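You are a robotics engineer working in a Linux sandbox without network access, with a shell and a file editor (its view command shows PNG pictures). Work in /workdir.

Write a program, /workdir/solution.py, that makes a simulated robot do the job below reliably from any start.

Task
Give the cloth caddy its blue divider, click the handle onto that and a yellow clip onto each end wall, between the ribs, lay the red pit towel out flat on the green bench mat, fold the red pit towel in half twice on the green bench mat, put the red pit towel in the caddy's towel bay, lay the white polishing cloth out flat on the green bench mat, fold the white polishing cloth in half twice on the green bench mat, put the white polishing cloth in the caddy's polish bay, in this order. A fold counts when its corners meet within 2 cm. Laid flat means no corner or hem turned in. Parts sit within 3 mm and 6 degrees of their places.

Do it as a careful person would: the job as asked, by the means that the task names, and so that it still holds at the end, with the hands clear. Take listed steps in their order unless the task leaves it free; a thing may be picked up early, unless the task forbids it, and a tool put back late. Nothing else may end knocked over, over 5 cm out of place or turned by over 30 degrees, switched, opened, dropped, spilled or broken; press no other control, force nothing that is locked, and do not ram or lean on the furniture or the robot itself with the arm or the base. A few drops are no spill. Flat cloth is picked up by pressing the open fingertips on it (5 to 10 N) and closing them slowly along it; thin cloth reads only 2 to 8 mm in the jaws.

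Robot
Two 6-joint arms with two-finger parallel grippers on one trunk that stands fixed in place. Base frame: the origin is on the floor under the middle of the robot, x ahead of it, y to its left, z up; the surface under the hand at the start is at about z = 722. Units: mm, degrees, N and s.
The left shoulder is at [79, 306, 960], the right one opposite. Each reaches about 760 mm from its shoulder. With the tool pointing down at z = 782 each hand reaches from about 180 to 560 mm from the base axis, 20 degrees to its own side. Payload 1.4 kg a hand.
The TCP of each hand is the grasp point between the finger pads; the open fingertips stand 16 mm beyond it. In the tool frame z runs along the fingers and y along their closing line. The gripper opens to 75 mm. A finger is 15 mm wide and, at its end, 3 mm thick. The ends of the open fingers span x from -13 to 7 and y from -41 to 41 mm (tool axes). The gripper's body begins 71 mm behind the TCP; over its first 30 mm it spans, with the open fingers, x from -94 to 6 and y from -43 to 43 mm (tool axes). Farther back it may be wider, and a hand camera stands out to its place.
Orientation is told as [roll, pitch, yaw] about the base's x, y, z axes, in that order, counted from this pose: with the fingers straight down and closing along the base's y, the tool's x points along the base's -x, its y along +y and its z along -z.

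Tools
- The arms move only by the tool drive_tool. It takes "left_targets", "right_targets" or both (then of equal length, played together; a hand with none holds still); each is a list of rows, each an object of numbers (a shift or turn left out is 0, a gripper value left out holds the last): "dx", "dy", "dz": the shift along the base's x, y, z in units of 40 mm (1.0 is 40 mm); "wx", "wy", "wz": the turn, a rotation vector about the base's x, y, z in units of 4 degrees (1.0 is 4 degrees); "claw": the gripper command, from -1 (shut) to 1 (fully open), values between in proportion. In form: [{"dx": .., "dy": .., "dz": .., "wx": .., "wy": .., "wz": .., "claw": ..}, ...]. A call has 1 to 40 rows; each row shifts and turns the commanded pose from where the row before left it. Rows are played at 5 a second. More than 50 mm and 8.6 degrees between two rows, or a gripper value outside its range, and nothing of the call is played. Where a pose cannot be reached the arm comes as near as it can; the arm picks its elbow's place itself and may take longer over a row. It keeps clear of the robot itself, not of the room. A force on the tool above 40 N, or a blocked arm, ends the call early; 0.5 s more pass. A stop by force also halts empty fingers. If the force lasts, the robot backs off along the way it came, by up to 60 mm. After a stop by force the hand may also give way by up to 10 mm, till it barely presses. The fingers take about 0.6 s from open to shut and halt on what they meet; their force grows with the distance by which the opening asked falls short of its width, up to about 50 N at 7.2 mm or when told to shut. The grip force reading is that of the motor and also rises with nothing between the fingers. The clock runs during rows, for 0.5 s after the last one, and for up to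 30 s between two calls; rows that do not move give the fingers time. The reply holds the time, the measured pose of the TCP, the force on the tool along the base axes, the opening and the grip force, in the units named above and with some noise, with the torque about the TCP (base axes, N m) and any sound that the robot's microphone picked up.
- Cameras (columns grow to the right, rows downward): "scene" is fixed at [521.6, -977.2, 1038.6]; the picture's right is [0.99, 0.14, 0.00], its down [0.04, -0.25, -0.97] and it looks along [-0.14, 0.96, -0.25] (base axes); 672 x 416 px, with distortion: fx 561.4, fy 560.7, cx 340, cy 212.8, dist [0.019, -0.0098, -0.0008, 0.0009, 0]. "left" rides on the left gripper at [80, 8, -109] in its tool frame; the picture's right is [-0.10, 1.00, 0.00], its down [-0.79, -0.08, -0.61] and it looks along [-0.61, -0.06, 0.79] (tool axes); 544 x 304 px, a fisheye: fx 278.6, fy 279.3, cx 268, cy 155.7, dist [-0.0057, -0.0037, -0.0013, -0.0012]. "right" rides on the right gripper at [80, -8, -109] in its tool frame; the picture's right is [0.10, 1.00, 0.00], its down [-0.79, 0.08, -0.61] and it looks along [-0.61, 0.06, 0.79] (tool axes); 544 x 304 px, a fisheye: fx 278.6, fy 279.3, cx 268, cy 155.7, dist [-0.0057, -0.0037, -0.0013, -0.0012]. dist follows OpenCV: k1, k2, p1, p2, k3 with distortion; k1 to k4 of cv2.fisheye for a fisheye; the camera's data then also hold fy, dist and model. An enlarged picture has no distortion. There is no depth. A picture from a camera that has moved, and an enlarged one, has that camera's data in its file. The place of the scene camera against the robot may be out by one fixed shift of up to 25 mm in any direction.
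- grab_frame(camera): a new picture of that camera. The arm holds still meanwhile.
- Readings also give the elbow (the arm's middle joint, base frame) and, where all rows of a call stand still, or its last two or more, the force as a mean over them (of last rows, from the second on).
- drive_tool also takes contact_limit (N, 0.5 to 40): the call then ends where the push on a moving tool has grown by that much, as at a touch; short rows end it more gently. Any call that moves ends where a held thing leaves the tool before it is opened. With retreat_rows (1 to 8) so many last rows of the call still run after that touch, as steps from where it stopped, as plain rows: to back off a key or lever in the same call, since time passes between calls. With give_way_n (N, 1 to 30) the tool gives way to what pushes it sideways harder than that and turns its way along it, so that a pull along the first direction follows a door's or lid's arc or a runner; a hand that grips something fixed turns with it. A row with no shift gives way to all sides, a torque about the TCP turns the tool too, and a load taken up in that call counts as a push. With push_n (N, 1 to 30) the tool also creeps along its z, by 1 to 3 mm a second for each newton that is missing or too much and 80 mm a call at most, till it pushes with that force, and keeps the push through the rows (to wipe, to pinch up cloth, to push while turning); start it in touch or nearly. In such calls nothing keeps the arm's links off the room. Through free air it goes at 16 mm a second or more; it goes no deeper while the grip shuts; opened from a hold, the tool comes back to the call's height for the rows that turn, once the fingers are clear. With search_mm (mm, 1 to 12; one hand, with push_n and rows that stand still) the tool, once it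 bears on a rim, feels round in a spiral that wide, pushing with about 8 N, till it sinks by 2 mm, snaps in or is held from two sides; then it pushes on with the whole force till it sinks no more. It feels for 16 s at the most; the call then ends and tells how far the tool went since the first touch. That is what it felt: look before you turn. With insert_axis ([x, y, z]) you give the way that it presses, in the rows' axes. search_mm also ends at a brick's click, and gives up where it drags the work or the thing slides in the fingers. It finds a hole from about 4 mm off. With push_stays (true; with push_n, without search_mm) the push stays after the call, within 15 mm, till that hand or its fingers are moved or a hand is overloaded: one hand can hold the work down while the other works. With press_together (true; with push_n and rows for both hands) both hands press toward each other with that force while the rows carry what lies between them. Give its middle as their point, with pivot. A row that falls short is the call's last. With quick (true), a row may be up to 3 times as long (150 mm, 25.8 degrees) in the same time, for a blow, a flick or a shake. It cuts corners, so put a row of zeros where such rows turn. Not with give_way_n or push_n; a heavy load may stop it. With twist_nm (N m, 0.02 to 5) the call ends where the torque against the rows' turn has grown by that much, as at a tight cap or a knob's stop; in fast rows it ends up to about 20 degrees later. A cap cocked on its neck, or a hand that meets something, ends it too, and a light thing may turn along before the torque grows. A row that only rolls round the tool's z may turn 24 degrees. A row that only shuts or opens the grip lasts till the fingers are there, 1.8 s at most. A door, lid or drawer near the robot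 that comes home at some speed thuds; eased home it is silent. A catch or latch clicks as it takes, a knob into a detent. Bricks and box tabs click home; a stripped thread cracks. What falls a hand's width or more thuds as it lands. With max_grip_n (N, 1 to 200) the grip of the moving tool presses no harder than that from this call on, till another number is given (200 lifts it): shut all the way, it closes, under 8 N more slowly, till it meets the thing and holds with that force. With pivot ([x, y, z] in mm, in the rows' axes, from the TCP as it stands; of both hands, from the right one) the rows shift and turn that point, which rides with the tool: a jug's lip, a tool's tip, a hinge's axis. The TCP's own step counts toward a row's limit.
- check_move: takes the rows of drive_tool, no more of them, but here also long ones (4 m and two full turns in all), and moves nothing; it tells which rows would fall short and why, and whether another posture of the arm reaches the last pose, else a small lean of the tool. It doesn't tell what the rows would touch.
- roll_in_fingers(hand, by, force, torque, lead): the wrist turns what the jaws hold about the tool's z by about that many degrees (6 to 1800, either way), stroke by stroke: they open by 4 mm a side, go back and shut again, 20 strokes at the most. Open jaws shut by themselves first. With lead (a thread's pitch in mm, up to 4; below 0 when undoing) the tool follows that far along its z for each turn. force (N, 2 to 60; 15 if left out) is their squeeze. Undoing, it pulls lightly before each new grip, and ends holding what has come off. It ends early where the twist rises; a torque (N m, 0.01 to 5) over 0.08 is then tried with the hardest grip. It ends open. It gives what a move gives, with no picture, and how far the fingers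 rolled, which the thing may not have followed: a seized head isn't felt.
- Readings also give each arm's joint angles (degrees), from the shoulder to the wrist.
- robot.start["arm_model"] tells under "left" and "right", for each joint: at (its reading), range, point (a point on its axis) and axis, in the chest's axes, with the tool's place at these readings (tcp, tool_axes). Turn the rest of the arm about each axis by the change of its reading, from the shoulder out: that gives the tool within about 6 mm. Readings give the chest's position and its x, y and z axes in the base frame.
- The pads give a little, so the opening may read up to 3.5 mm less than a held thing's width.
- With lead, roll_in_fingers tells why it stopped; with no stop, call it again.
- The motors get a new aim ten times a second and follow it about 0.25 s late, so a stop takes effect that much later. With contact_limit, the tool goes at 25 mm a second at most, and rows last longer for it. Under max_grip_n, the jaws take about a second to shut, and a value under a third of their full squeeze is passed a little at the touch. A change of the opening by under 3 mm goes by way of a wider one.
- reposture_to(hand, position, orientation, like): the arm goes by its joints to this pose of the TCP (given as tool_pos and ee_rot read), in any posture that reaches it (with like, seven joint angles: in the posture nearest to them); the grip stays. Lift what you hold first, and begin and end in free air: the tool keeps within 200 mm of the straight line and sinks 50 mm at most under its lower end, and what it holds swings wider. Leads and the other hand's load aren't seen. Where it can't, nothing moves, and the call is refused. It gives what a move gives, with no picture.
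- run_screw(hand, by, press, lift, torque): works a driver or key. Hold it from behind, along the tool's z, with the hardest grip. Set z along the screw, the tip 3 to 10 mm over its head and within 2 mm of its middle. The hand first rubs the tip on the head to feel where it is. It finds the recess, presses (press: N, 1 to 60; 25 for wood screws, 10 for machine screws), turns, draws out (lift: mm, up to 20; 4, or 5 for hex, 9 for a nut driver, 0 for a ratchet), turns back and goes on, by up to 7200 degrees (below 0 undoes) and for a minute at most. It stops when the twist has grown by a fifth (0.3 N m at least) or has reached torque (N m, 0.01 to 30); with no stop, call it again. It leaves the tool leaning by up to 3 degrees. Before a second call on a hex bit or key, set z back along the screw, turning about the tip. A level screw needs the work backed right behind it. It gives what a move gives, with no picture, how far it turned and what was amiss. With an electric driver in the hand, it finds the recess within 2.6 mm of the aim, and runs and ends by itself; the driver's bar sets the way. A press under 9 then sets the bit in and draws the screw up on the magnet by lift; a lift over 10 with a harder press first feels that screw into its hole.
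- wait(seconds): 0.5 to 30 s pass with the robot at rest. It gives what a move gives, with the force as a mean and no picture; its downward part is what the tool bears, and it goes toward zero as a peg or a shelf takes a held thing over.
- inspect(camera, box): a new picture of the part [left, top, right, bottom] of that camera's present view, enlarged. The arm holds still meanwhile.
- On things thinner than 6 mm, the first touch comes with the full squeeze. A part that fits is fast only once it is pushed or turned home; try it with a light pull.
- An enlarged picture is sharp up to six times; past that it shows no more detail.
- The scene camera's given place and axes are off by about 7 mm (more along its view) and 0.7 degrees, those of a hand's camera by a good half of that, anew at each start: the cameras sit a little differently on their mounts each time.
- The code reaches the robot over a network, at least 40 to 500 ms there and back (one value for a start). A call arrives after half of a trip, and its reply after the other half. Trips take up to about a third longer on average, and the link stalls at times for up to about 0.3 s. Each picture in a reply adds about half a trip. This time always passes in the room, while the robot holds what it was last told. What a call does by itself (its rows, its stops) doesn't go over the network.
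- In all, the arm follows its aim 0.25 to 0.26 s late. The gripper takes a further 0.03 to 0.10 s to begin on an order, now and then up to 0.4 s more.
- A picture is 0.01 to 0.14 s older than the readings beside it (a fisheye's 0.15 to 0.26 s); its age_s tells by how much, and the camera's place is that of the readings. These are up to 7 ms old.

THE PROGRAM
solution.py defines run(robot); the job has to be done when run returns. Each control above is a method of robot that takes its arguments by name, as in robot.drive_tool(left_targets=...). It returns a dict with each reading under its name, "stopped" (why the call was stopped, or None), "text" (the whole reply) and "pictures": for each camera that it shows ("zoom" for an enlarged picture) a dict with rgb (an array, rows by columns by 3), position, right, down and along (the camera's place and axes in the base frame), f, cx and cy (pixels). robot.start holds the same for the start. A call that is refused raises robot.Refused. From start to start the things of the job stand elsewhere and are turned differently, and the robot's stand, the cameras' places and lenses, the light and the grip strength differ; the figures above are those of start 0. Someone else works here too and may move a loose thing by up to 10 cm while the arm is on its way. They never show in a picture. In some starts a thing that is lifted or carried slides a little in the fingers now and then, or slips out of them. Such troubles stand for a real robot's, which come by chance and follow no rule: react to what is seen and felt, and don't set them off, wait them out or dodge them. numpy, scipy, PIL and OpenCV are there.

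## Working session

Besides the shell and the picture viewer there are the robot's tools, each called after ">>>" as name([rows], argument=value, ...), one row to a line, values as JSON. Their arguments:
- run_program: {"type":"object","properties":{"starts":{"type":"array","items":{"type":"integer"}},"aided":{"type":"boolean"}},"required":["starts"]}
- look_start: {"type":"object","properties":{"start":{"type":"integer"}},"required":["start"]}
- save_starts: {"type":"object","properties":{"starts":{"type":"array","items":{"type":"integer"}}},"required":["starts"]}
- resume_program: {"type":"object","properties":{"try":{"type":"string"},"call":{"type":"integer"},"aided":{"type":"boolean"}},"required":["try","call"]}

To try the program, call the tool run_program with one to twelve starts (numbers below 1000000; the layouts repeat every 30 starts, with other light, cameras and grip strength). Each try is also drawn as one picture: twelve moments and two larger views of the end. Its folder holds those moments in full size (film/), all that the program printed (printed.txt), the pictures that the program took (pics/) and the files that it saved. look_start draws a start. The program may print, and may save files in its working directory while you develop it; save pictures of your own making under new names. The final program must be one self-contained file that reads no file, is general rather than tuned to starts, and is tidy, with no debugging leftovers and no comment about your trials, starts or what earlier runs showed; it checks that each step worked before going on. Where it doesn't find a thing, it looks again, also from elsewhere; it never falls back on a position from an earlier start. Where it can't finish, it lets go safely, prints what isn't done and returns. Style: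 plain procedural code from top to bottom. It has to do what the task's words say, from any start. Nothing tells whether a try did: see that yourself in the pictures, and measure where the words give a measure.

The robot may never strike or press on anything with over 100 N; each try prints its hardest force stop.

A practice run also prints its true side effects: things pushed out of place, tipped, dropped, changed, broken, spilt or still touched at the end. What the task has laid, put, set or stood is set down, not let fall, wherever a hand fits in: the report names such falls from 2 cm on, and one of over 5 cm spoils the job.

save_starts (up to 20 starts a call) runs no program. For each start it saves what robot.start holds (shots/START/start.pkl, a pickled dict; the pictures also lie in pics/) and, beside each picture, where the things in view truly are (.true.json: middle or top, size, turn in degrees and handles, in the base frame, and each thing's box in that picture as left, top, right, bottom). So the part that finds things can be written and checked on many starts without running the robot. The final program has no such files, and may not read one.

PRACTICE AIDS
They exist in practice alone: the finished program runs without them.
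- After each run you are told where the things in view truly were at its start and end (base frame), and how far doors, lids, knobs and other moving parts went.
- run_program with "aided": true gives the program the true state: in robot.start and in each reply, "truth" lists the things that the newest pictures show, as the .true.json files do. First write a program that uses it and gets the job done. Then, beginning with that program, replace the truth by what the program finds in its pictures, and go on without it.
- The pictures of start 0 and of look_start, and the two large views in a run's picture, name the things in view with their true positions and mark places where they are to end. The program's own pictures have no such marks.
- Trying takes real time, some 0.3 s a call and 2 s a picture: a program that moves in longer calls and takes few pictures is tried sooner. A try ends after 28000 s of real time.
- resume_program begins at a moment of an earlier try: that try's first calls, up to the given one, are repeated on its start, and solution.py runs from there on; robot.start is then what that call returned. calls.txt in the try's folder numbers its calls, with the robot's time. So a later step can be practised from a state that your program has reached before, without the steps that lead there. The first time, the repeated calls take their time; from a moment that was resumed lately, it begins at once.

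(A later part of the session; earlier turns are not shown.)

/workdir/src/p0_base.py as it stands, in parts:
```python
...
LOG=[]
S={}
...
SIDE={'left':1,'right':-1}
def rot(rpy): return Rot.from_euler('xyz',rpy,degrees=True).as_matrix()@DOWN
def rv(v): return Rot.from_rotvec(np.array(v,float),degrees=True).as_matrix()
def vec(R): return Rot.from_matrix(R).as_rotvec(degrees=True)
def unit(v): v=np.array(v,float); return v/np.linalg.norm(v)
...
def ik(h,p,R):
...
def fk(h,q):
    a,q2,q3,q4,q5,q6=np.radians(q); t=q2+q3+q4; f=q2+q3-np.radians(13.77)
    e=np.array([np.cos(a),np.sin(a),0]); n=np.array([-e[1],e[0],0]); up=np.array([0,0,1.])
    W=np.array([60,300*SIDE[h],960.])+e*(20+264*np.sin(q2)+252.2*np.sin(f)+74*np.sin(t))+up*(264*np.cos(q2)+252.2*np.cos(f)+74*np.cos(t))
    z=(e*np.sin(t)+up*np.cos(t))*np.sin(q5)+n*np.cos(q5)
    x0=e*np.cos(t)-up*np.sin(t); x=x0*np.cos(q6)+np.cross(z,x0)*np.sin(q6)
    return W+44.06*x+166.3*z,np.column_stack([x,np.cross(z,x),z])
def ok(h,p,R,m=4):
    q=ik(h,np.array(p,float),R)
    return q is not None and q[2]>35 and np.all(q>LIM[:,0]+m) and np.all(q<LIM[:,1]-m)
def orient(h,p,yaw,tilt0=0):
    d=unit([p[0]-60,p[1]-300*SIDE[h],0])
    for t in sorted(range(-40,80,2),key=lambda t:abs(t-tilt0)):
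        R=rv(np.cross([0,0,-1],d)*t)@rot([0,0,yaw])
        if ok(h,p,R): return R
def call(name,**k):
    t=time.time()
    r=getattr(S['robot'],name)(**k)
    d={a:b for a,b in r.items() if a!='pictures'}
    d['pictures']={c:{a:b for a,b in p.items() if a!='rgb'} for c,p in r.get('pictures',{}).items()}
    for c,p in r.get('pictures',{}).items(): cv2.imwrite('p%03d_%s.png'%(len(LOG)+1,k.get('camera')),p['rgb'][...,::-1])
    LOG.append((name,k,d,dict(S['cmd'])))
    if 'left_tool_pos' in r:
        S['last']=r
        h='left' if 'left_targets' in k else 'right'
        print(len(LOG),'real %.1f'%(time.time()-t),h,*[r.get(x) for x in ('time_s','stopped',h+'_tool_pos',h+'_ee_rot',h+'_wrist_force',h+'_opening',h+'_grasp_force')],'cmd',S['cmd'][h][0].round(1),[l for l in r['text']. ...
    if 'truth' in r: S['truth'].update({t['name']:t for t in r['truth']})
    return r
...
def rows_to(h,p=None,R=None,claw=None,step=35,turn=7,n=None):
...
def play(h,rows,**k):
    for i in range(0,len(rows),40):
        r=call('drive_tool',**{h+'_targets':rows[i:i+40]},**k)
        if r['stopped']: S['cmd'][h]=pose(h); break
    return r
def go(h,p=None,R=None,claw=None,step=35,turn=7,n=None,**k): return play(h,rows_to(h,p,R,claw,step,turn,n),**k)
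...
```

View /workdir/v/a.png

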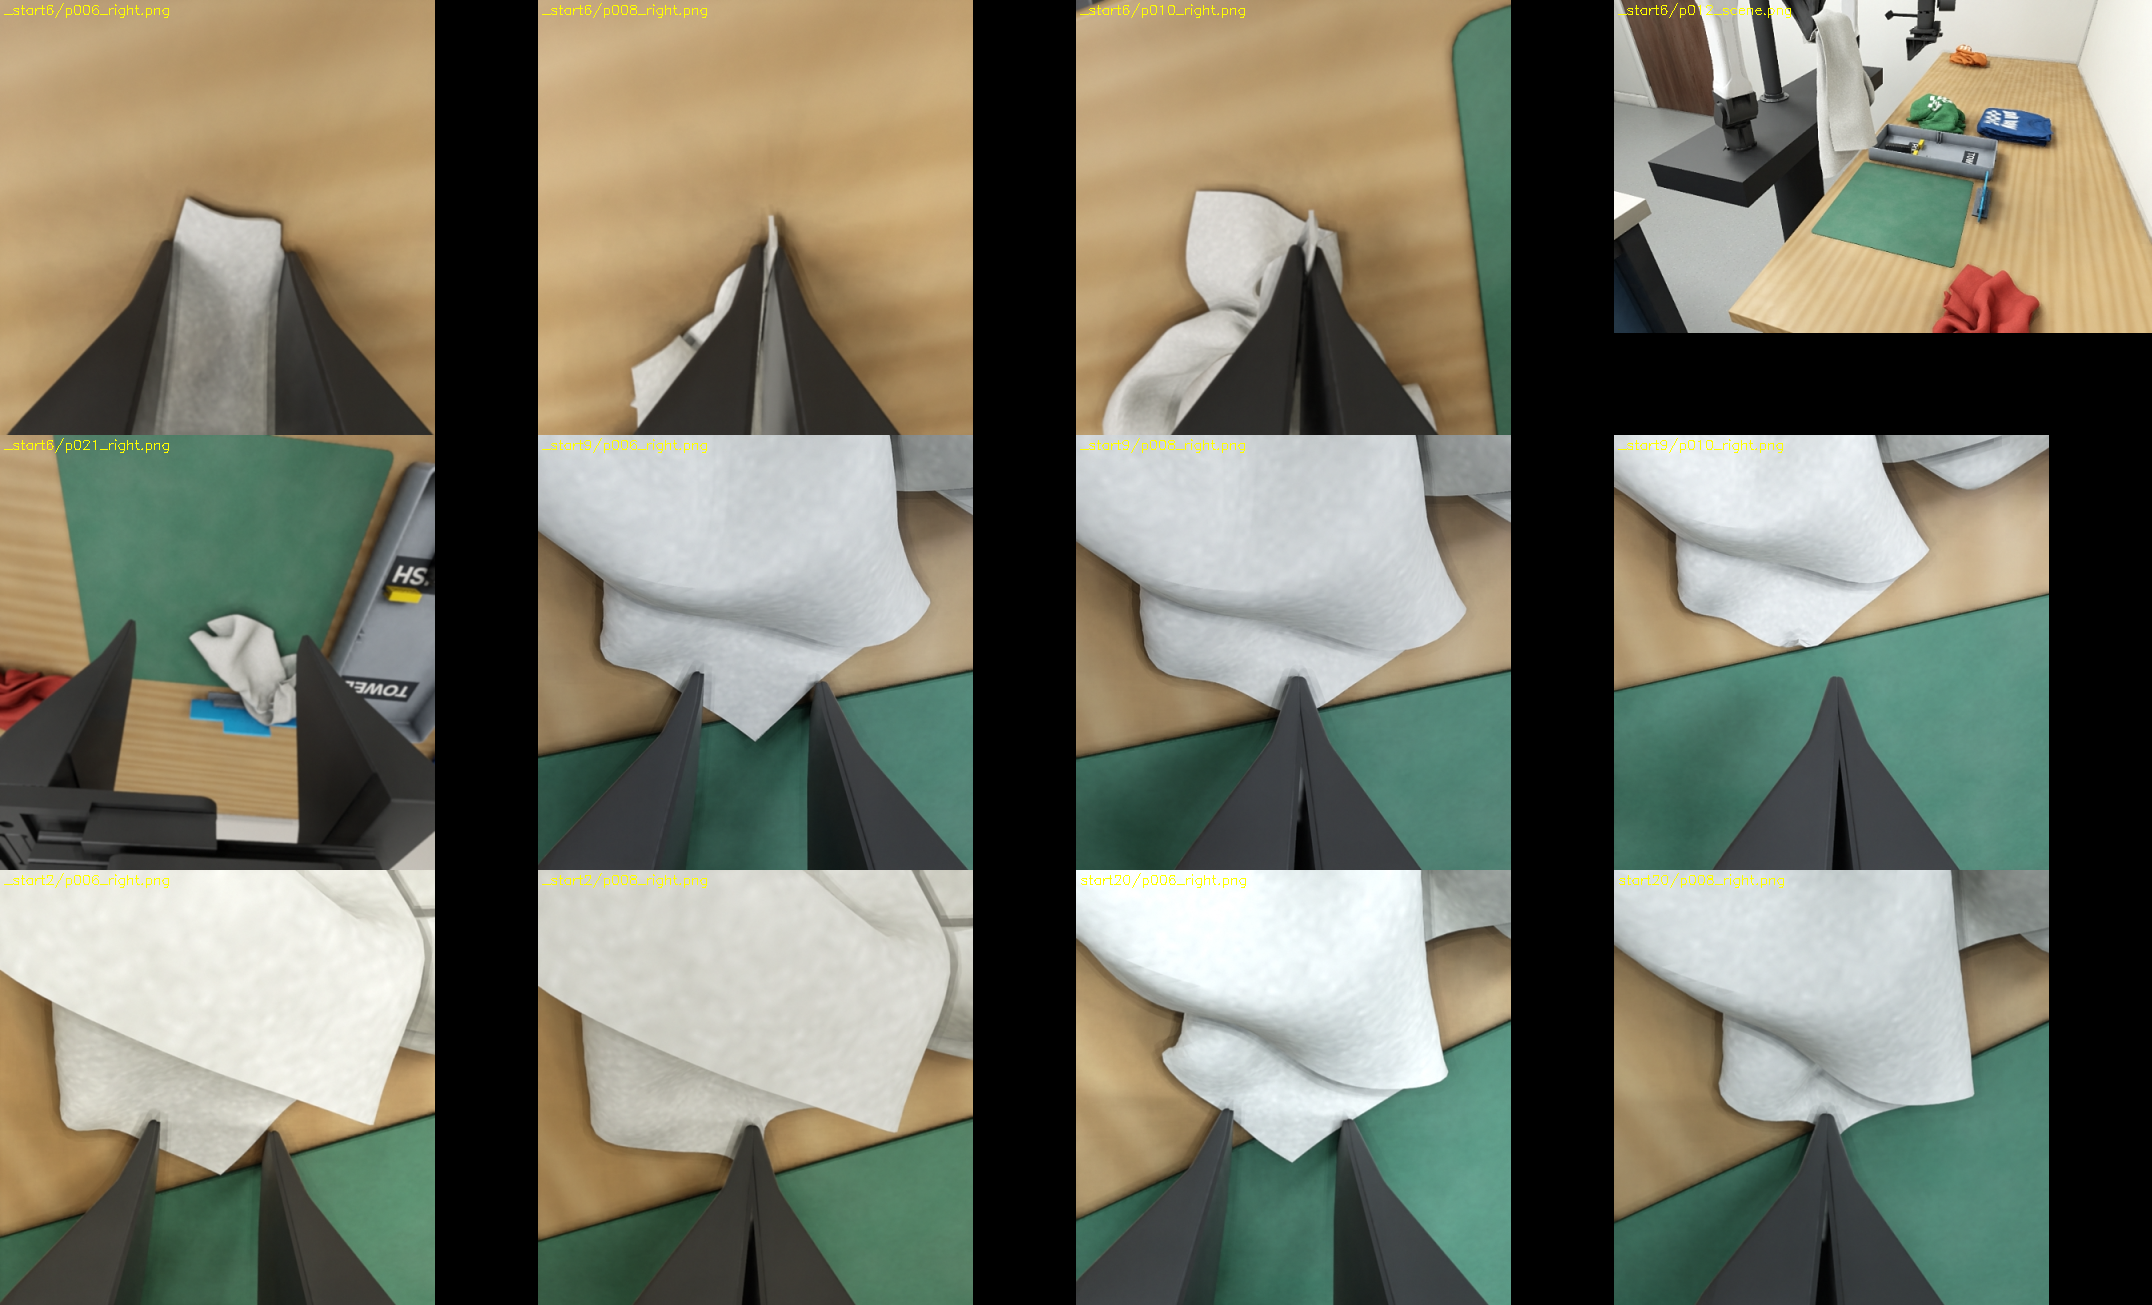

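View /workdir/runs/004_start6/film.png

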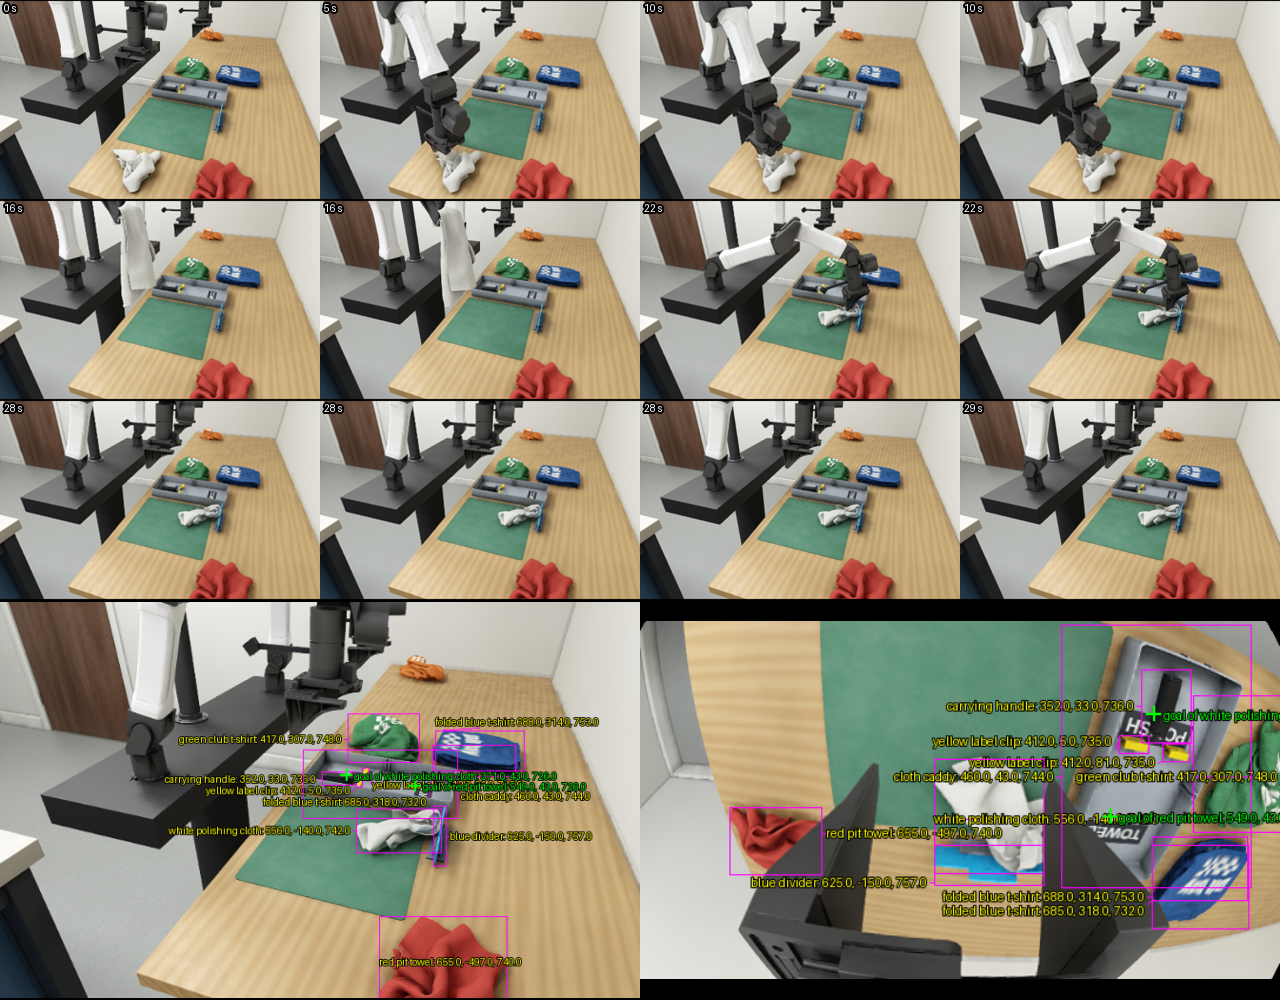

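```bash
cd /workdir; cat > t2.py <<'E'
exec(open('/workdir/src/p0_base.py').read())
np.set_printoptions(suppress=True,linewidth=200,precision=2,floatmode='fixed')
def jac(h,q):
    p,R=fk(h,q);J=np.zeros((6,6))
    for i in range(6):
        d=np.zeros(6);d[i]=0.01;p2,R2=fk(h,q+d);J[:3,i]=(p2-p)/np.radians(0.01)/1000;J[3:,i]=vec(R2@R.T)/0.01
    return J
import sys
for s in sys.argv[1:]:
    L,st=pickle.load(open(f'runs/{s}/log.pkl','rb'))
    h='right';qp=ik(h,np.array(st[h+'_tool_pos']),rot(st[h+'_ee_rot']))
    for n,k,d,cmd in L:
        if h+'_targets' in k:
            q=ik(h,np.array(d[h+'_tool_pos']),rot(d[h+'_ee_rot']));qc=ik(h,*cmd[h])
            print('dqc',qc-qp,'err',qc-q,'tau',-jac(h,q).T@np.r_[d[h+'_wrist_force'],d[h+'_moment']]);qp=qc
    print()
E
python3 t2.py 004_start2 004_start20
```

```text
dqc [ -7.34  28.67   9.12 -37.68   0.09 -66.61] err [-0.48  1.06  0.48 -0.92 -0.12 -1.85] tau [-0.18  0.27 -0.04 -0.23  0.11 -0.11]
dqc [  0.00   7.61   2.44 -10.05   0.00   0.00] err [-0.37  1.04  0.55 -1.32 -0.14 -0.54] tau [ 0.00  0.48  0.45  0.09 -0.05 -0.01]
dqc [ 0.00  2.04  0.26 -2.29  0.00  0.00] err [-0.34  1.15  0.44 -0.74 -0.11 -0.51] tau [-0.28  0.57  0.42  0.07  0.09 -0.03]
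dqc [ 0.00  1.75  0.12 -1.87  0.00  0.00] err [-0.30  1.67  0.38 -1.21 -0.11 -0.47] tau [-0.39  1.59  0.65 -0.25  0.05 -0.08]
dqc [0.00 0.00 0.00 0.00 0.00 0.00] err [-0.28  1.37  0.56 -1.27 -0.24 -0.45] tau [-0.12  1.33  0.28 -0.37 -0.11 -0.07]
dqc [  0.00 -11.40  -2.82  14.22   0.00   0.00] err [-0.37 -1.16 -0.81  1.48 -0.30 -0.54] tau [ 0.02 -0.77 -0.68 -0.07  0.10 -0.00]
dqc [ -4.40 -13.87 -67.42  45.29   0.74  54.83] err [-0.21  0.89 -0.86  1.97  0.80  1.58] tau [-0.52 -0.92 -1.73 -1.47  0.27 -0.08]
dqc [15.74 -5.88 16.16 -0.28 -1.37 16.13] err [ 0.64 -0.76  0.07  0.09 -0.29  2.05] tau [ 0.08  0.25  1.15  1.04 -0.10  0.03]
dqc [ 18.87  68.07 -27.51 -34.57   0.71 -11.29] err [ 0.44  2.52 -4.06  3.07 -0.24 -1.02] tau [ 0.24 -1.35 -2.15 -1.93 -0.09 -0.06]
dqc [0.00 0.00 0.00 0.00 0.00 0.00] err [ 0.30  2.33 -3.25  1.85 -0.27 -0.77] tau [-0.06 -0.97 -1.69 -1.60 -0.01 -0.07]Traceback (most recent call last):
  File "/workdir/t2.py", line 15, in <module>
    print('dqc',qc-qp,'err',qc-q,'tau',-jac(h,q).T@np.r_[d[h+'_wrist_force'],d[h+'_moment']]);qp=qc
                ~~^~~
TypeError: unsupported operand type(s) for -: 'NoneType' and 'float'
```

```bash
cd /workdir; python3 - <<'E'
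s=open('src/p0_base.py').read()
s=s.replace("LOG=[]\n","LOG=[]\ndef log(*a):\n    with open('log.txt','a') as f: print(*a,file=f)\n",1).replace("        print(len(LOG)","        log(len(LOG)")
s=s.replace("q[2]>35","q[2]>42")
open('src/p0_base.py','w').write(s)
E
cat src/p0_base.py > solution.py; cat >> solution.py <<'E'
def main():
    n=int(os.getcwd().split('start')[-1]); log(time.strftime('%X'))
    if n>=30: calib(n)
    else: cloth(n)
    log(time.strftime('%X'))
def calib(n):
    rng=np.random.default_rng(n)
    mat=np.array(S['truth']['green bench mat']['top']); cad=np.array(S['truth']['cloth caddy']['centre'])
    go('left',[300,350,950],rot([0,0,0]))
    for h in ('right','left'):
        k=0
        while k<22:
            c=mat+[0,60,0] if h=='right' else cad+[0,-70,-20]
            p=c+rng.uniform([-170,-150,0],[130,150,0])+[0,0,rng.uniform(125,300)]
            R=rot([0,0,np.degrees(np.arctan2(p[1]-300*SIDE[h],p[0]-60))])@rv([rng.uniform(-20,20),rng.uniform(-20,25),0])@rot([0,0,rng.uniform(-100,100)])
            cam=p+R@[80,0,-109]; al=R@[-.61,0,.79]; hit=cam+al*(724-cam[2])/al[2]
            if not ok(h,p,R) or np.any(np.abs(hit-c)[:2]>[130,170]): continue
            if np.linalg.norm(vec(R@S['cmd'][h][1].T))>130: continue
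            k+=1
            play(h,rows_to(h,p,R)+[{}]*2)
            call('inspect',camera=h,box=[72,0,472,304])
            if k<3:
                call('grab_frame',camera=h); call('inspect',camera=h,box=[0,0,544,304])
            call('wait',seconds=0.5)
            if k%5==0:
                for i in range(7):
                    q=ik(h,*S['cmd'][h])+rng.normal(size=6)*1.0
                    go(h,*fk(h,q),n=1)
                call('wait',seconds=1)
        for c in (40,10,0,75):
            go(h,claw=c,n=3);call('inspect',camera=h,box=[170,60,370,260])
        go(h,[300,350*SIDE[h],980],rot([0,0,0]))
    call('grab_frame',camera='scene')
def top(h,mat,N):
    go(h,mat+[-20,0,290],rot([0,20,0]),75)
    call('inspect',camera=h,box=[90,0,454,200]); log(S['truth'][N])
def lay(h,mat,L):
    a=mat+[90,-110,L+15]; go(h,a,orient(h,a,0))
    b=mat+[-110,110,35]
    play(h,rows_to(h,a+[-10,10,-60],orient(h,a+[-10,10,-60],0),step=25)+rows_to(h,b,orient(h,b,0),step=25)+rows_to(h,claw=40,n=2)+rows_to(h,b+[-20,20,90]))
def cloth(n):
    h='right'; k=[2,6,20,9,5,12].index(n); N=['white polishing cloth','red pit towel'][k//3]; k%=3
    mat=np.array(S['truth']['green bench mat']['top'])
    go('left',[400,100,960],rv([-45,0,0])@rot([0,0,-90]))
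    g=np.array(S['truth'][N]['centre']); g[0]=min(g[0],590)
    R=orient(h,g+[0,0,60],0)
    go(h,[g[0],g[1],830],R,60)
    play(h,rows_to(h,[g[0],g[1],738],step=20)+rows_to(h,claw=0,n=4)+[{}])
    p=[mat[0]-30,mat[1]-50,1060]
    play(h,rows_to(h,[g[0]-30,g[1],900])+rows_to(h,p,orient(h,p,0)))
    call('inspect',camera='left',box=[90,0,454,200]); log(S['truth'][N])
    C=np.array(S['truth'][N]['own_corners']); i=np.argmin(C[:,2])
    lay(h,mat,1060-C[i,2]); top(h,mat,N)
    for rep in range(2):
        C=np.array(S['truth'][N]['own_corners']); cen=np.array(S['truth'][N]['centre'])
        d=unit((cen-C[i])*[1,1,0]); g=C[i]+[25,32,20][k]*d
        yaw=(np.degrees(np.arctan2(d[1],d[0]))+90)%180-90
        R=orient(h,g+[0,0,30],yaw)
        play(h,rows_to(h,[g[0],g[1],790],R,[30,40,44][k])+rows_to(h,[g[0],g[1],735],step=12))
        go(h,n=3,push_n=7)
        go(h,claw=0,n=6,push_n=7)
        call('inspect',camera=h,box=[170,20,370,220])
        r=go(h,[g[0],g[1],810],step=20)
        if r['right_opening']<0.8:
            top(h,mat,N); k=(k+1)%3; continue
        p=[mat[0]-60,mat[1]-50,1150]
        go(h,p,orient(h,p,60))
        call('inspect',camera='left',box=[60,0,484,200]); log(S['truth'][N])
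        call('grab_frame',camera='scene')
        C=np.array(S['truth'][N]['own_corners']); i=np.argmin(C[:,2])
        lay(h,mat,1150-C[i,2]); top(h,mat,N)
E
```

```text
(no output)
```

>>> run_program(starts=[2,6,20,9,5,12,30,31,37,54], aided=true)

```text
start 2: the program ran to its end; ended at 56 s after 28 calls; force stops 1, the hardest at 50 N; side effects: none; picture: runs/005_start2/film.png
truly, at the start (base frame, mm): blue divider middle [625.0, -100.0, 757.0], turned -90.0 degrees; carrying handle middle [360.0, 104.0, 736.0], turned -96.0 degrees; yellow label clip middle [412.0, 131.0, 735.0], turned -90.0 degrees; yellow label clip middle [412.0, 55.0, 735.0], turned -90.0 degrees; red pit towel middle [631.0, -401.0, 735.0], its own corners [[546.0, -362.0, 725.0], [527.0, -452.0, 729.0], [731.0, -437.0, 725.0], [710.0, -268.0, 727.0]], 54% lying open; green bench mat top [435.0, -175.0, 724.0], turned -90.0 degrees; caddy's towel bay top [549.0, 93.0, 726.0], turned -90.0 degrees; white polishing cloth middle [337.0, -419.0, 741.0], its own corners [[248.0, -371.0, 738.0], [260.0, -432.0, 737.0], [400.0, -450.0, 723.0], [383.0, -341.0, 723.0]], 24% lying open; caddy's polish bay top [371.0, 93.0, 726.0], turned -90.0 degrees; green club t-shirt middle [417.0, 357.0, 748.0], its own corners (two of the hem, then the upper outer ends) [[524.0, 305.0, 724.0], [429.0, 400.0, 724.0], [426.0, 369.0, 728.0], [461.0, 268.0, 723.0]], the middle of its top edge [351.0, 372.0, 726.0], 22% lying open; folded blue t-shirt middle [688.0, 364.0, 753.0], turned -89.0 degrees; folded blue t-shirt middle [685.0, 368.0, 732.0], turned -91.0 degrees; cloth caddy middle [460.0, 93.0, 744.0], turned -90.0 degrees
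truly, at the end (base frame, mm): blue divider middle [625.0, -100.0, 757.0], turned -90.0 degrees; carrying handle middle [360.0, 104.0, 736.0], turned -96.0 degrees; yellow label clip middle [412.0, 131.0, 735.0], turned -90.0 degrees; yellow label clip middle [412.0, 55.0, 735.0], turned -90.0 degrees; red pit towel middle [631.0, -401.0, 735.0], its own corners [[546.0, -362.0, 725.0], [527.0, -452.0, 729.0], [731.0, -437.0, 725.0], [710.0, -268.0, 727.0]], 54% lying open; green bench mat top [435.0, -175.0, 724.0], turned -90.0 degrees; caddy's towel bay top [549.0, 93.0, 726.0], turned -90.0 degrees; white polishing cloth middle [390.0, -122.0, 736.0], its own corners [[291.0, -140.0, 725.0], [507.0, -208.0, 728.0], [414.0, -171.0, 728.0], [404.0, -91.0, 725.0]], 30% lying open; caddy's polish bay top [371.0, 93.0, 726.0], turned -90.0 degrees; cloth caddy middle [460.0, 93.0, 744.0], turned -90.0 degrees; green club t-shirt middle [417.0, 357.0, 748.0], its own corners (two of the hem, then the upper outer ends) [[524.0, 305.0, 724.0], [429.0, 400.0, 724.0], [426.0, 369.0, 728.0], [461.0, 268.0, 723.0]], the middle of its top edge [351.0, 372.0, 726.0], 22% lying open; folded blue t-shirt middle [688.0, 364.0, 753.0], turned -89.0 degrees; folded blue t-shirt middle [685.0, 368.0, 732.0], turned -91.0 degrees

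start 6: the program ran to its end; ended at 80 s after 33 calls; force stops 2, the hardest at 47 N; side effects: none; picture: runs/005_start6/film.png
truly, at the start (base frame, mm): blue divider middle [625.0, -150.0, 757.0], turned -90.0 degrees; carrying handle middle [352.0, 33.0, 736.0], turned -176.0 degrees; yellow label clip middle [412.0, 81.0, 735.0], turned -90.0 degrees; yellow label clip middle [412.0, 5.0, 735.0], turned -90.0 degrees; red pit towel middle [655.0, -497.0, 740.0], its own corners [[598.0, -468.0, 726.0], [591.0, -585.0, 728.0], [740.0, -446.0, 725.0], [619.0, -374.0, 726.0]], 38% lying open; green bench mat top [435.0, -225.0, 724.0], turned -90.0 degrees; caddy's towel bay top [549.0, 43.0, 726.0], turned -90.0 degrees; white polishing cloth middle [399.0, -492.0, 739.0], its own corners [[295.0, -451.0, 733.0], [331.0, -494.0, 743.0], [452.0, -508.0, 724.0], [461.0, -413.0, 736.0]], 24% lying open; caddy's polish bay top [371.0, 43.0, 726.0], turned -90.0 degrees; green club t-shirt middle [417.0, 307.0, 748.0], its own corners (two of the hem, then the upper outer ends) [[524.0, 255.0, 724.0], [429.0, 350.0, 724.0], [426.0, 319.0, 728.0], [461.0, 218.0, 723.0]], the middle of its top edge [351.0, 322.0, 726.0], 22% lying open; folded blue t-shirt middle [688.0, 314.0, 753.0], turned -89.0 degrees; folded blue t-shirt middle [685.0, 318.0, 732.0], turned -91.0 degrees; cloth caddy middle [460.0, 43.0, 744.0], turned -90.0 degrees
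truly, at the end (base frame, mm): blue divider middle [625.0, -150.0, 757.0], turned -90.0 degrees; carrying handle middle [352.0, 33.0, 736.0], turned -176.0 degrees; yellow label clip middle [412.0, 81.0, 735.0], turned -90.0 degrees; yellow label clip middle [412.0, 5.0, 735.0], turned -90.0 degrees; red pit towel middle [655.0, -497.0, 740.0], its own corners [[598.0, -468.0, 726.0], [591.0, -585.0, 728.0], [740.0, -446.0, 725.0], [619.0, -374.0, 726.0]], 38% lying open; green bench mat top [435.0, -225.0, 724.0], turned -90.0 degrees; caddy's towel bay top [549.0, 43.0, 726.0], turned -90.0 degrees; white polishing cloth middle [411.0, -247.0, 746.0], its own corners [[457.0, -269.0, 725.0], [502.0, -219.0, 725.0], [447.0, -252.0, 725.0], [356.0, -276.0, 726.0]], 26% lying open; caddy's polish bay top [371.0, 43.0, 726.0], turned -90.0 degrees; cloth caddy middle [460.0, 43.0, 744.0], turned -90.0 degrees; green club t-shirt middle [417.0, 307.0, 748.0], its own corners (two of the hem, then the upper outer ends) [[524.0, 255.0, 724.0], [429.0, 350.0, 724.0], [426.0, 319.0, 728.0], [461.0, 218.0, 723.0]], the middle of its top edge [351.0, 322.0, 726.0], 22% lying open; folded blue t-shirt middle [688.0, 314.0, 753.0], turned -89.0 degrees; folded blue t-shirt middle [685.0, 318.0, 732.0], turned -91.0 degrees

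start 20: the program ran to its end; ended at 88 s after 33 calls; force stops 2, the hardest at 48 N; side effects: none; picture: runs/005_start20/film.png
truly, at the start (base frame, mm): blue divider middle [625.0, -150.0, 757.0], turned -90.0 degrees; carrying handle middle [333.0, 35.0, 736.0], turned -177.0 degrees; yellow label clip middle [417.0, 57.0, 735.0], turned 59.0 degrees; yellow label clip middle [412.0, 5.0, 735.0], turned -90.0 degrees; red pit towel middle [644.0, -502.0, 739.0], its own corners [[600.0, -476.0, 725.0], [582.0, -592.0, 729.0], [739.0, -449.0, 725.0], [610.0, -377.0, 726.0]], 40% lying open; green bench mat top [435.0, -225.0, 724.0], turned -90.0 degrees; caddy's towel bay top [549.0, 43.0, 726.0], turned -90.0 degrees; white polishing cloth middle [348.0, -461.0, 739.0], its own corners [[256.0, -415.0, 739.0], [264.0, -469.0, 732.0], [429.0, -504.0, 723.0], [404.0, -379.0, 725.0]], 27% lying open; caddy's polish bay top [371.0, 43.0, 726.0], turned -90.0 degrees; green club t-shirt middle [418.0, 306.0, 748.0], its own corners (two of the hem, then the upper outer ends) [[524.0, 255.0, 724.0], [429.0, 350.0, 724.0], [426.0, 319.0, 728.0], [461.0, 217.0, 723.0]], the middle of its top edge [352.0, 322.0, 726.0], 22% lying open; folded blue t-shirt middle [688.0, 314.0, 753.0], turned -89.0 degrees; folded blue t-shirt middle [685.0, 317.0, 732.0], turned -91.0 degrees; cloth caddy middle [460.0, 43.0, 744.0], turned -90.0 degrees
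truly, at the end (base frame, mm): blue divider middle [625.0, -150.0, 757.0], turned -90.0 degrees; carrying handle middle [333.0, 35.0, 736.0], turned -177.0 degrees; yellow label clip middle [417.0, 57.0, 735.0], turned 59.0 degrees; yellow label clip middle [412.0, 5.0, 735.0], turned -90.0 degrees; red pit towel middle [644.0, -502.0, 739.0], its own corners [[600.0, -476.0, 725.0], [582.0, -592.0, 729.0], [739.0, -449.0, 725.0], [610.0, -377.0, 726.0]], 40% lying open; green bench mat top [435.0, -225.0, 724.0], turned -90.0 degrees; caddy's towel bay top [549.0, 43.0, 726.0], turned -90.0 degrees; white polishing cloth middle [371.0, -194.0, 735.0], its own corners [[423.0, -266.0, 730.0], [470.0, -260.0, 731.0], [403.0, -260.0, 728.0], [407.0, -104.0, 725.0]], 32% lying open; caddy's polish bay top [371.0, 43.0, 726.0], turned -90.0 degrees; cloth caddy middle [460.0, 43.0, 744.0], turned -90.0 degrees; green club t-shirt middle [418.0, 306.0, 748.0], its own corners (two of the hem, then the upper outer ends) [[524.0, 255.0, 724.0], [429.0, 350.0, 724.0], [426.0, 319.0, 728.0], [461.0, 217.0, 723.0]], the middle of its top edge [352.0, 322.0, 726.0], 22% lying open; folded blue t-shirt middle [688.0, 314.0, 753.0], turned -89.0 degrees; folded blue t-shirt middle [685.0, 317.0, 732.0], turned -91.0 degrees

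start 9: the program ran to its end; ended at 76 s after 33 calls; force stops 2, the hardest at 46 N; side effects: none; picture: runs/005_start9/film.png
truly, at the start (base frame, mm): blue divider middle [625.0, -100.0, 757.0], turned -90.0 degrees; carrying handle middle [335.0, 93.0, 736.0], turned -90.0 degrees; yellow label clip middle [426.0, 115.0, 735.0], turned -166.0 degrees; yellow label clip middle [412.0, 55.0, 735.0], turned -90.0 degrees; red pit towel middle [596.0, -425.0, 737.0], its own corners [[523.0, -378.0, 725.0], [492.0, -466.0, 730.0], [694.0, -477.0, 726.0], [688.0, -302.0, 726.0]], 50% lying open; green bench mat top [435.0, -175.0, 724.0], turned -90.0 degrees; caddy's towel bay top [549.0, 93.0, 726.0], turned -90.0 degrees; white polishing cloth middle [363.0, -426.0, 738.0], its own corners [[272.0, -376.0, 742.0], [302.0, -447.0, 746.0], [441.0, -436.0, 723.0], [389.0, -333.0, 726.0]], 25% lying open; caddy's polish bay top [371.0, 93.0, 726.0], turned -90.0 degrees; green club t-shirt middle [418.0, 356.0, 748.0], its own corners (two of the hem, then the upper outer ends) [[524.0, 305.0, 724.0], [429.0, 400.0, 724.0], [426.0, 369.0, 728.0], [461.0, 267.0, 723.0]], the middle of its top edge [352.0, 372.0, 726.0], 22% lying open; folded blue t-shirt middle [688.0, 364.0, 753.0], turned -89.0 degrees; folded blue t-shirt middle [685.0, 367.0, 732.0], turned -91.0 degrees; cloth caddy middle [460.0, 93.0, 744.0], turned -90.0 degrees
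truly, at the end (base frame, mm): blue divider middle [625.0, -100.0, 757.0], turned -90.0 degrees; carrying handle middle [335.0, 93.0, 736.0], turned -90.0 degrees; yellow label clip middle [426.0, 115.0, 735.0], turned -166.0 degrees; yellow label clip middle [412.0, 55.0, 735.0], turned -90.0 degrees; red pit towel middle [381.0, -160.0, 738.0], its own corners [[484.0, -245.0, 738.0], [457.0, -174.0, 727.0], [415.0, -96.0, 730.0], [412.0, -240.0, 727.0]], 38% lying open; green bench mat top [435.0, -175.0, 724.0], turned -90.0 degrees; caddy's towel bay top [549.0, 93.0, 726.0], turned -90.0 degrees; white polishing cloth middle [363.0, -426.0, 738.0], its own corners [[272.0, -376.0, 742.0], [302.0, -447.0, 746.0], [441.0, -436.0, 723.0], [389.0, -333.0, 726.0]], 25% lying open; caddy's polish bay top [371.0, 93.0, 726.0], turned -90.0 degrees; cloth caddy middle [460.0, 93.0, 744.0], turned -90.0 degrees; green club t-shirt middle [418.0, 356.0, 748.0], its own corners (two of the hem, then the upper outer ends) [[524.0, 305.0, 724.0], [429.0, 400.0, 724.0], [426.0, 369.0, 728.0], [461.0, 267.0, 723.0]], the middle of its top edge [352.0, 372.0, 726.0], 22% lying open; folded blue t-shirt middle [688.0, 364.0, 753.0], turned -89.0 degrees

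start 5: the program ran to its end; ended at 60 s after 28 calls; force stops 2, the hardest at 49 N; side effects: none; picture: runs/005_start5/film.png
truly, at the start (base frame, mm): blue divider middle [625.0, -100.0, 757.0], turned -90.0 degrees; carrying handle middle [335.0, 93.0, 736.0], turned -90.0 degrees; yellow label clip middle [412.0, 131.0, 735.0], turned -90.0 degrees; yellow label clip middle [397.0, 69.0, 735.0], turned 35.0 degrees; red pit towel middle [590.0, -450.0, 739.0], its own corners [[515.0, -415.0, 725.0], [500.0, -510.0, 728.0], [693.0, -465.0, 726.0], [636.0, -305.0, 727.0]], 47% lying open; green bench mat top [435.0, -175.0, 724.0], turned -90.0 degrees; caddy's towel bay top [549.0, 93.0, 726.0], turned -90.0 degrees; white polishing cloth middle [351.0, -456.0, 739.0], its own corners [[260.0, -411.0, 732.0], [270.0, -473.0, 735.0], [424.0, -486.0, 723.0], [400.0, -369.0, 723.0]], 27% lying open; caddy's polish bay top [371.0, 93.0, 726.0], turned -90.0 degrees; green club t-shirt middle [417.0, 357.0, 748.0], its own corners (two of the hem, then the upper outer ends) [[524.0, 305.0, 724.0], [429.0, 400.0, 724.0], [426.0, 369.0, 728.0], [461.0, 268.0, 723.0]], the middle of its top edge [351.0, 372.0, 726.0], 22% lying open; folded blue t-shirt middle [688.0, 364.0, 753.0], turned -89.0 degrees; folded blue t-shirt middle [685.0, 368.0, 732.0], turned -91.0 degrees; cloth caddy middle [460.0, 93.0, 744.0], turned -90.0 degrees
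truly, at the end (base frame, mm): blue divider middle [625.0, -100.0, 757.0], turned -90.0 degrees; carrying handle middle [335.0, 93.0, 736.0], turned -90.0 degrees; yellow label clip middle [412.0, 131.0, 735.0], turned -90.0 degrees; yellow label clip middle [397.0, 69.0, 735.0], turned 35.0 degrees; red pit towel middle [363.0, -152.0, 741.0], its own corners [[371.0, -233.0, 727.0], [366.0, -249.0, 727.0], [461.0, -169.0, 727.0], [451.0, -146.0, 729.0]], 28% lying open; green bench mat top [435.0, -175.0, 724.0], turned -90.0 degrees; caddy's towel bay top [549.0, 93.0, 726.0], turned -90.0 degrees; white polishing cloth middle [351.0, -456.0, 739.0], its own corners [[260.0, -411.0, 732.0], [270.0, -473.0, 735.0], [424.0, -486.0, 723.0], [400.0, -369.0, 723.0]], 27% lying open; caddy's polish bay top [371.0, 93.0, 726.0], turned -90.0 degrees; cloth caddy middle [460.0, 93.0, 744.0], turned -90.0 degrees; green club t-shirt middle [417.0, 357.0, 748.0], its own corners (two of the hem, then the upper outer ends) [[524.0, 305.0, 724.0], [429.0, 400.0, 724.0], [426.0, 369.0, 728.0], [461.0, 268.0, 723.0]], the middle of its top edge [351.0, 372.0, 726.0], 22% lying open; folded blue t-shirt middle [688.0, 364.0, 753.0], turned -89.0 degrees; folded blue t-shirt middle [685.0, 368.0, 732.0], turned -91.0 degrees

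start 12: the program ran to its end; ended at 78 s after 33 calls; force stops 2, the hardest at 54 N; side effects: none; picture: runs/005_start12/film.png
truly, at the start (base frame, mm): blue divider middle [575.0, -150.0, 757.0], turned -90.0 degrees; carrying handle middle [285.0, 43.0, 736.0], turned -90.0 degrees; yellow label clip middle [362.0, 81.0, 735.0], turned -90.0 degrees; yellow label clip middle [362.0, 5.0, 735.0], turned -90.0 degrees; red pit towel middle [603.0, -456.0, 738.0], its own corners [[530.0, -423.0, 725.0], [519.0, -536.0, 728.0], [709.0, -473.0, 725.0], [644.0, -312.0, 727.0]], 46% lying open; green bench mat top [385.0, -225.0, 724.0], turned -90.0 degrees; caddy's towel bay top [499.0, 43.0, 726.0], turned -90.0 degrees; white polishing cloth middle [351.0, -498.0, 738.0], its own corners [[275.0, -437.0, 725.0], [277.0, -505.0, 745.0], [426.0, -548.0, 723.0], [407.0, -421.0, 723.0]], 26% lying open; caddy's polish bay top [321.0, 43.0, 726.0], turned -90.0 degrees; green club t-shirt middle [368.0, 306.0, 748.0], its own corners (two of the hem, then the upper outer ends) [[474.0, 255.0, 724.0], [379.0, 350.0, 724.0], [376.0, 319.0, 728.0], [411.0, 217.0, 723.0]], the middle of its top edge [302.0, 322.0, 726.0], 22% lying open; folded blue t-shirt middle [638.0, 314.0, 753.0], turned -89.0 degrees; folded blue t-shirt middle [635.0, 317.0, 732.0], turned -91.0 degrees; cloth caddy middle [410.0, 43.0, 744.0], turned -90.0 degrees
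truly, at the end (base frame, mm): blue divider middle [575.0, -150.0, 757.0], turned -90.0 degrees; carrying handle middle [285.0, 43.0, 736.0], turned -90.0 degrees; yellow label clip middle [362.0, 81.0, 735.0], turned -90.0 degrees; yellow label clip middle [362.0, 5.0, 735.0], turned -90.0 degrees; red pit towel middle [328.0, -224.0, 738.0], its own corners [[389.0, -159.0, 729.0], [241.0, -249.0, 745.0], [334.0, -359.0, 727.0], [442.0, -296.0, 756.0]], 45% lying open; green bench mat top [385.0, -225.0, 724.0], turned -90.0 degrees; caddy's towel bay top [499.0, 43.0, 726.0], turned -90.0 degrees; white polishing cloth middle [351.0, -498.0, 738.0], its own corners [[275.0, -437.0, 725.0], [277.0, -505.0, 745.0], [426.0, -548.0, 723.0], [407.0, -421.0, 723.0]], 26% lying open; caddy's polish bay top [321.0, 43.0, 726.0], turned -90.0 degrees; cloth caddy middle [410.0, 43.0, 744.0], turned -90.0 degrees; green club t-shirt middle [368.0, 306.0, 748.0], its own corners (two of the hem, then the upper outer ends) [[474.0, 255.0, 724.0], [379.0, 350.0, 724.0], [376.0, 319.0, 728.0], [411.0, 217.0, 723.0]], the middle of its top edge [302.0, 322.0, 726.0], 22% lying open; folded blue t-shirt middle [638.0, 314.0, 753.0], turned -89.0 degrees; folded blue t-shirt middle [635.0, 317.0, 732.0], turned -91.0 degrees

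start 30: the simulator could not run this start; take another

start 31: the simulator could not run this start; take another

start 37: the simulator could not run this start; take another

start 54: the simulator could not run this start; take another
```

```bash
cd /workdir; ls runs; ls runs/005_start30; tail -3 runs/005_start30/log.txt; for s in 2 6 20 9 5 12; do head -1 runs/005_start$s/log.txt; tail -1 runs/005_start$s/log.txt; done | paste -s; sed -e "s/'corners.*own_c/own_c/" runs/005_start6/log.txt | cut -c1-330
```

```text
003_start0
004_start2
004_start20
004_start6
004_start9
005_start12
005_start2
005_start20
005_start30
005_start31
005_start37
005_start5
005_start54
005_start6
005_start9
log.txt
pics
printed.txt
solution.py
13:38:52
1 real 1.1 left 1.1 None [292.8, 353.0, 950.0] [-0.3, 2.8, -1.3] [3.1, 0.8, 1.1] 75.1 0.0 cmd [300. 350. 950.] []
13:39:18	13:41:46	13:38:49	13:42:45	13:39:20	13:43:28	13:38:50	13:42:27	13:38:50	13:41:17	13:38:51	13:42:53
13:38:49
1 real 3.4 left 3.6 None [394.0, 109.4, 956.0] [-2.5, -43.1, -86.1] [-4.5, 0.5, -2.9] 74.9 0.1 cmd [400. 100. 960.] []
2 real 2.8 right 6.7 None [397.0, -490.5, 833.7] [-0.2, 0.0, -0.2] [-5.3, 2.5, -0.1] 60.1 0.0 cmd [ 399. -492.  830.] []
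3 real 13.1 right 11.2 None [403.9, -494.6, 747.2] [-0.7, -1.1, -0.2] [-1.2, 0.8, 3.6] 4.5 57.6 cmd [ 399. -492.  738.] []
4 real 14.6 right 14.5 None [410.4, -278.8, 1054.3] [1.7, -14.4, 0.8] [-2.1, -0.5, -2.2] 4.4 58.2 cmd [ 405. -275. 1060.] []
{'name': 'white polishing cloth', 'centre': [421.0, -284.0, 1007.0], own_corners': [[359.0, -272.0, 972.0], [422.0, -315.0, 869.0], [452.0, -286.0, 1019.0], [446.0, -236.0, 980.0]], 'lies_open': 0.16}
6 real 6.4 right 16.7 None [521.7, -328.9, 928.7] [-0.2, -9.8, -0.6] [-7.3, 1.1, -2.8] 4.4 57.9 cmd [ 525. -335.  930.] []
7 real 17.3 right 21.8 None [311.5, -96.4, 839.0] [0.5, -0.1, 0.7] [-0.1, -0.7, -1.7] 39.6 0.1 cmd [305. -95. 849.] []
8 real 2.2 right 23.5 None [377.1, -173.6, 950.8] [-0.1, 9.8, -0.8] [-7.3, -1.1, -1.2] 64.8 0.0 cmd [ 415. -225. 1014.] []
{'name': 'white polishing cloth', 'centre': [362.0, -170.0, 740.0], own_corners': [[287.0, -204.0, 725.0], [425.0, -297.0, 735.0], [437.0, -147.0, 725.0], [394.0, -171.0, 733.0]], 'lies_open': 0.28}
10 real 8.7 right 27.5 stopped in row 15 (right hand): the force on the tool passed its limit at 45 N (the readings are from after the stop); the commanded pose is now the measured one [359.1, -211.0, 741.6] [-1.6, -3.0, -60.7] [-0.3, -2.0, 9.4] 41.5 0.0 cmd [ 410.8 -268.3  735. ] ['stops so far: 1, the hardest at 45 N', 'stoppe
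11 real 4.7 right 28.8 None [360.1, -210.5, 741.7] [-1.3, -3.0, -60.7] [-1.3, -0.3, 7.1] 38.4 0.1 cmd [ 359.1 -211.   741.6] ['stops so far: 1, the hardest at 45 N']
12 real 20.3 right 33.5 None [364.7, -209.1, 741.0] [-0.2, -3.2, -60.8] [-1.9, -1.7, 10.1] 2.3 55.4 cmd [ 359.1 -211.   741.6] ['stops so far: 1, the hardest at 45 N']
14 real 8.5 right 35.7 None [407.7, -263.6, 788.5] [-1.8, -3.4, -61.4] [0.1, 0.8, -2.1] 2.3 54.9 cmd [ 410.8 -268.3  810. ] ['stops so far: 1, the hardest at 45 N']
15 real 16.8 right 40.0 None [380.3, -276.3, 1131.9] [-25.3, -17.6, 60.9] [0.4, 0.4, -1.6] 2.3 55.3 cmd [ 375. -275. 1150.] ['stops so far: 1, the hardest at 45 N']
{'name': 'white polishing cloth', 'centre': [369.0, -292.0, 1059.0], own_corners': [[435.0, -289.0, 1010.0], [437.0, -261.0, 1020.0], [338.0, -247.0, 966.0], [340.0, -290.0, 968.0]], 'lies_open': 0.18}
18 real 9.1 right 43.3 None [525.8, -335.7, 920.0] [-1.8, -11.4, 1.8] [-8.6, 0.8, -2.8] 2.3 55.9 cmd [ 525. -335.  929.] ['stops so far: 1, the hardest at 45 N']
19 real 18.9 right 48.6 None [307.1, -99.1, 826.0] [0.2, -1.0, 0.7] [-0.3, -0.5, -1.2] 40.1 0.1 cmd [305. -95. 849.] ['stops so far: 1, the hardest at 45 N']
20 real 3.2 right 50.3 None [383.9, -183.3, 946.1] [0.1, 9.5, -1.0] [-5.3, -1.2, -1.9] 65.1 0.0 cmd [ 415. -225. 1014.] ['stops so far: 1, the hardest at 45 N']
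{'name': 'white polishing cloth', 'centre': [352.0, -193.0, 736.0], own_corners': [[375.0, -250.0, 766.0], [390.0, -224.0, 738.0], [470.0, -205.0, 725.0], [400.0, -268.0, 746.0]], 'lies_open': 0.27}
22 real 6.7 right 53.9 stopped in row 14 (right hand): the force on the tool passed its limit at 47 N (the readings are from after the stop); the commanded pose is now the measured one [338.4, -193.4, 743.8] [-1.1, -3.8, -53.9] [-0.3, -2.1, 9.0] 39.6 0.0 cmd [ 382.8 -241.   735. ] ['stops so far: 2, the hardest at 47 N', 'stoppe
23 real 7.0 right 55.7 None [340.1, -192.7, 744.2] [-0.7, -3.7, -54.0] [-2.3, -0.9, 7.2] 38.2 0.0 cmd [ 338.4 -193.4  743.8] ['stops so far: 2, the hardest at 47 N']
24 real 20.2 right 62.6 None [346.5, -189.0, 743.6] [0.9, -3.6, -54.1] [-1.4, -0.8, 8.8] 6.5 13.8 cmd [ 338.4 -193.4  743.8] ['stops so far: 2, the hardest at 47 N']
26 real 5.8 right 64.6 None [378.9, -238.3, 788.9] [-1.8, -3.4, -54.5] [-0.2, 0.8, -2.1] 5.9 11.2 cmd [ 382.8 -241.   810. ] ['stops so far: 2, the hardest at 47 N']
27 real 11.5 right 69.2 stopped in row 17 (right hand): the held thing left the tool; the commanded pose is now the measured one [376.8, -273.1, 1129.0] [-25.4, -16.6, 62.4] [0.0, -0.2, 0.0] 0.0 44.7 cmd [ 375. -275. 1150.] ['stops so far: 2, the hardest at 47 N', 'stopped in row 17 (right hand): the held thing left the tool; th
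{'name': 'white polishing cloth', 'centre': [411.0, -247.0, 746.0], own_corners': [[457.0, -269.0, 725.0], [502.0, -219.0, 725.0], [447.0, -252.0, 725.0], [356.0, -276.0, 726.0]], 'lies_open': 0.27}
30 real 0.7 right 70.7 stopped in row 1 (right hand): the held thing left the tool; the commanded pose is now the measured one [376.8, -272.6, 1128.9] [-25.4, -16.8, 62.1] [-0.8, 0.6, -0.2] 0.0 44.6 cmd [ 525. -335. 1164.] ['stops so far: 2, the hardest at 47 N', 'stopped in row 1 (right hand): the held thing left the tool; the 
31 real 4.8 right 78.2 None [309.2, -95.8, 839.6] [0.0, -0.7, 0.8] [-0.4, -1.1, -1.8] 40.2 0.1 cmd [305. -95. 849.] ['stops so far: 2, the hardest at 47 N']
32 real 2.1 right 79.9 None [374.8, -174.5, 949.8] [-0.2, 10.0, -0.4] [-6.4, -1.8, -0.8] 64.7 0.0 cmd [ 415. -225. 1014.] ['stops so far: 2, the hardest at 47 N']
{'name': 'white polishing cloth', 'centre': [411.0, -247.0, 746.0], own_corners': [[457.0, -269.0, 725.0], [502.0, -219.0, 725.0], [447.0, -252.0, 725.0], [356.0, -276.0, 726.0]], 'lies_open': 0.26}
13:42:45
```

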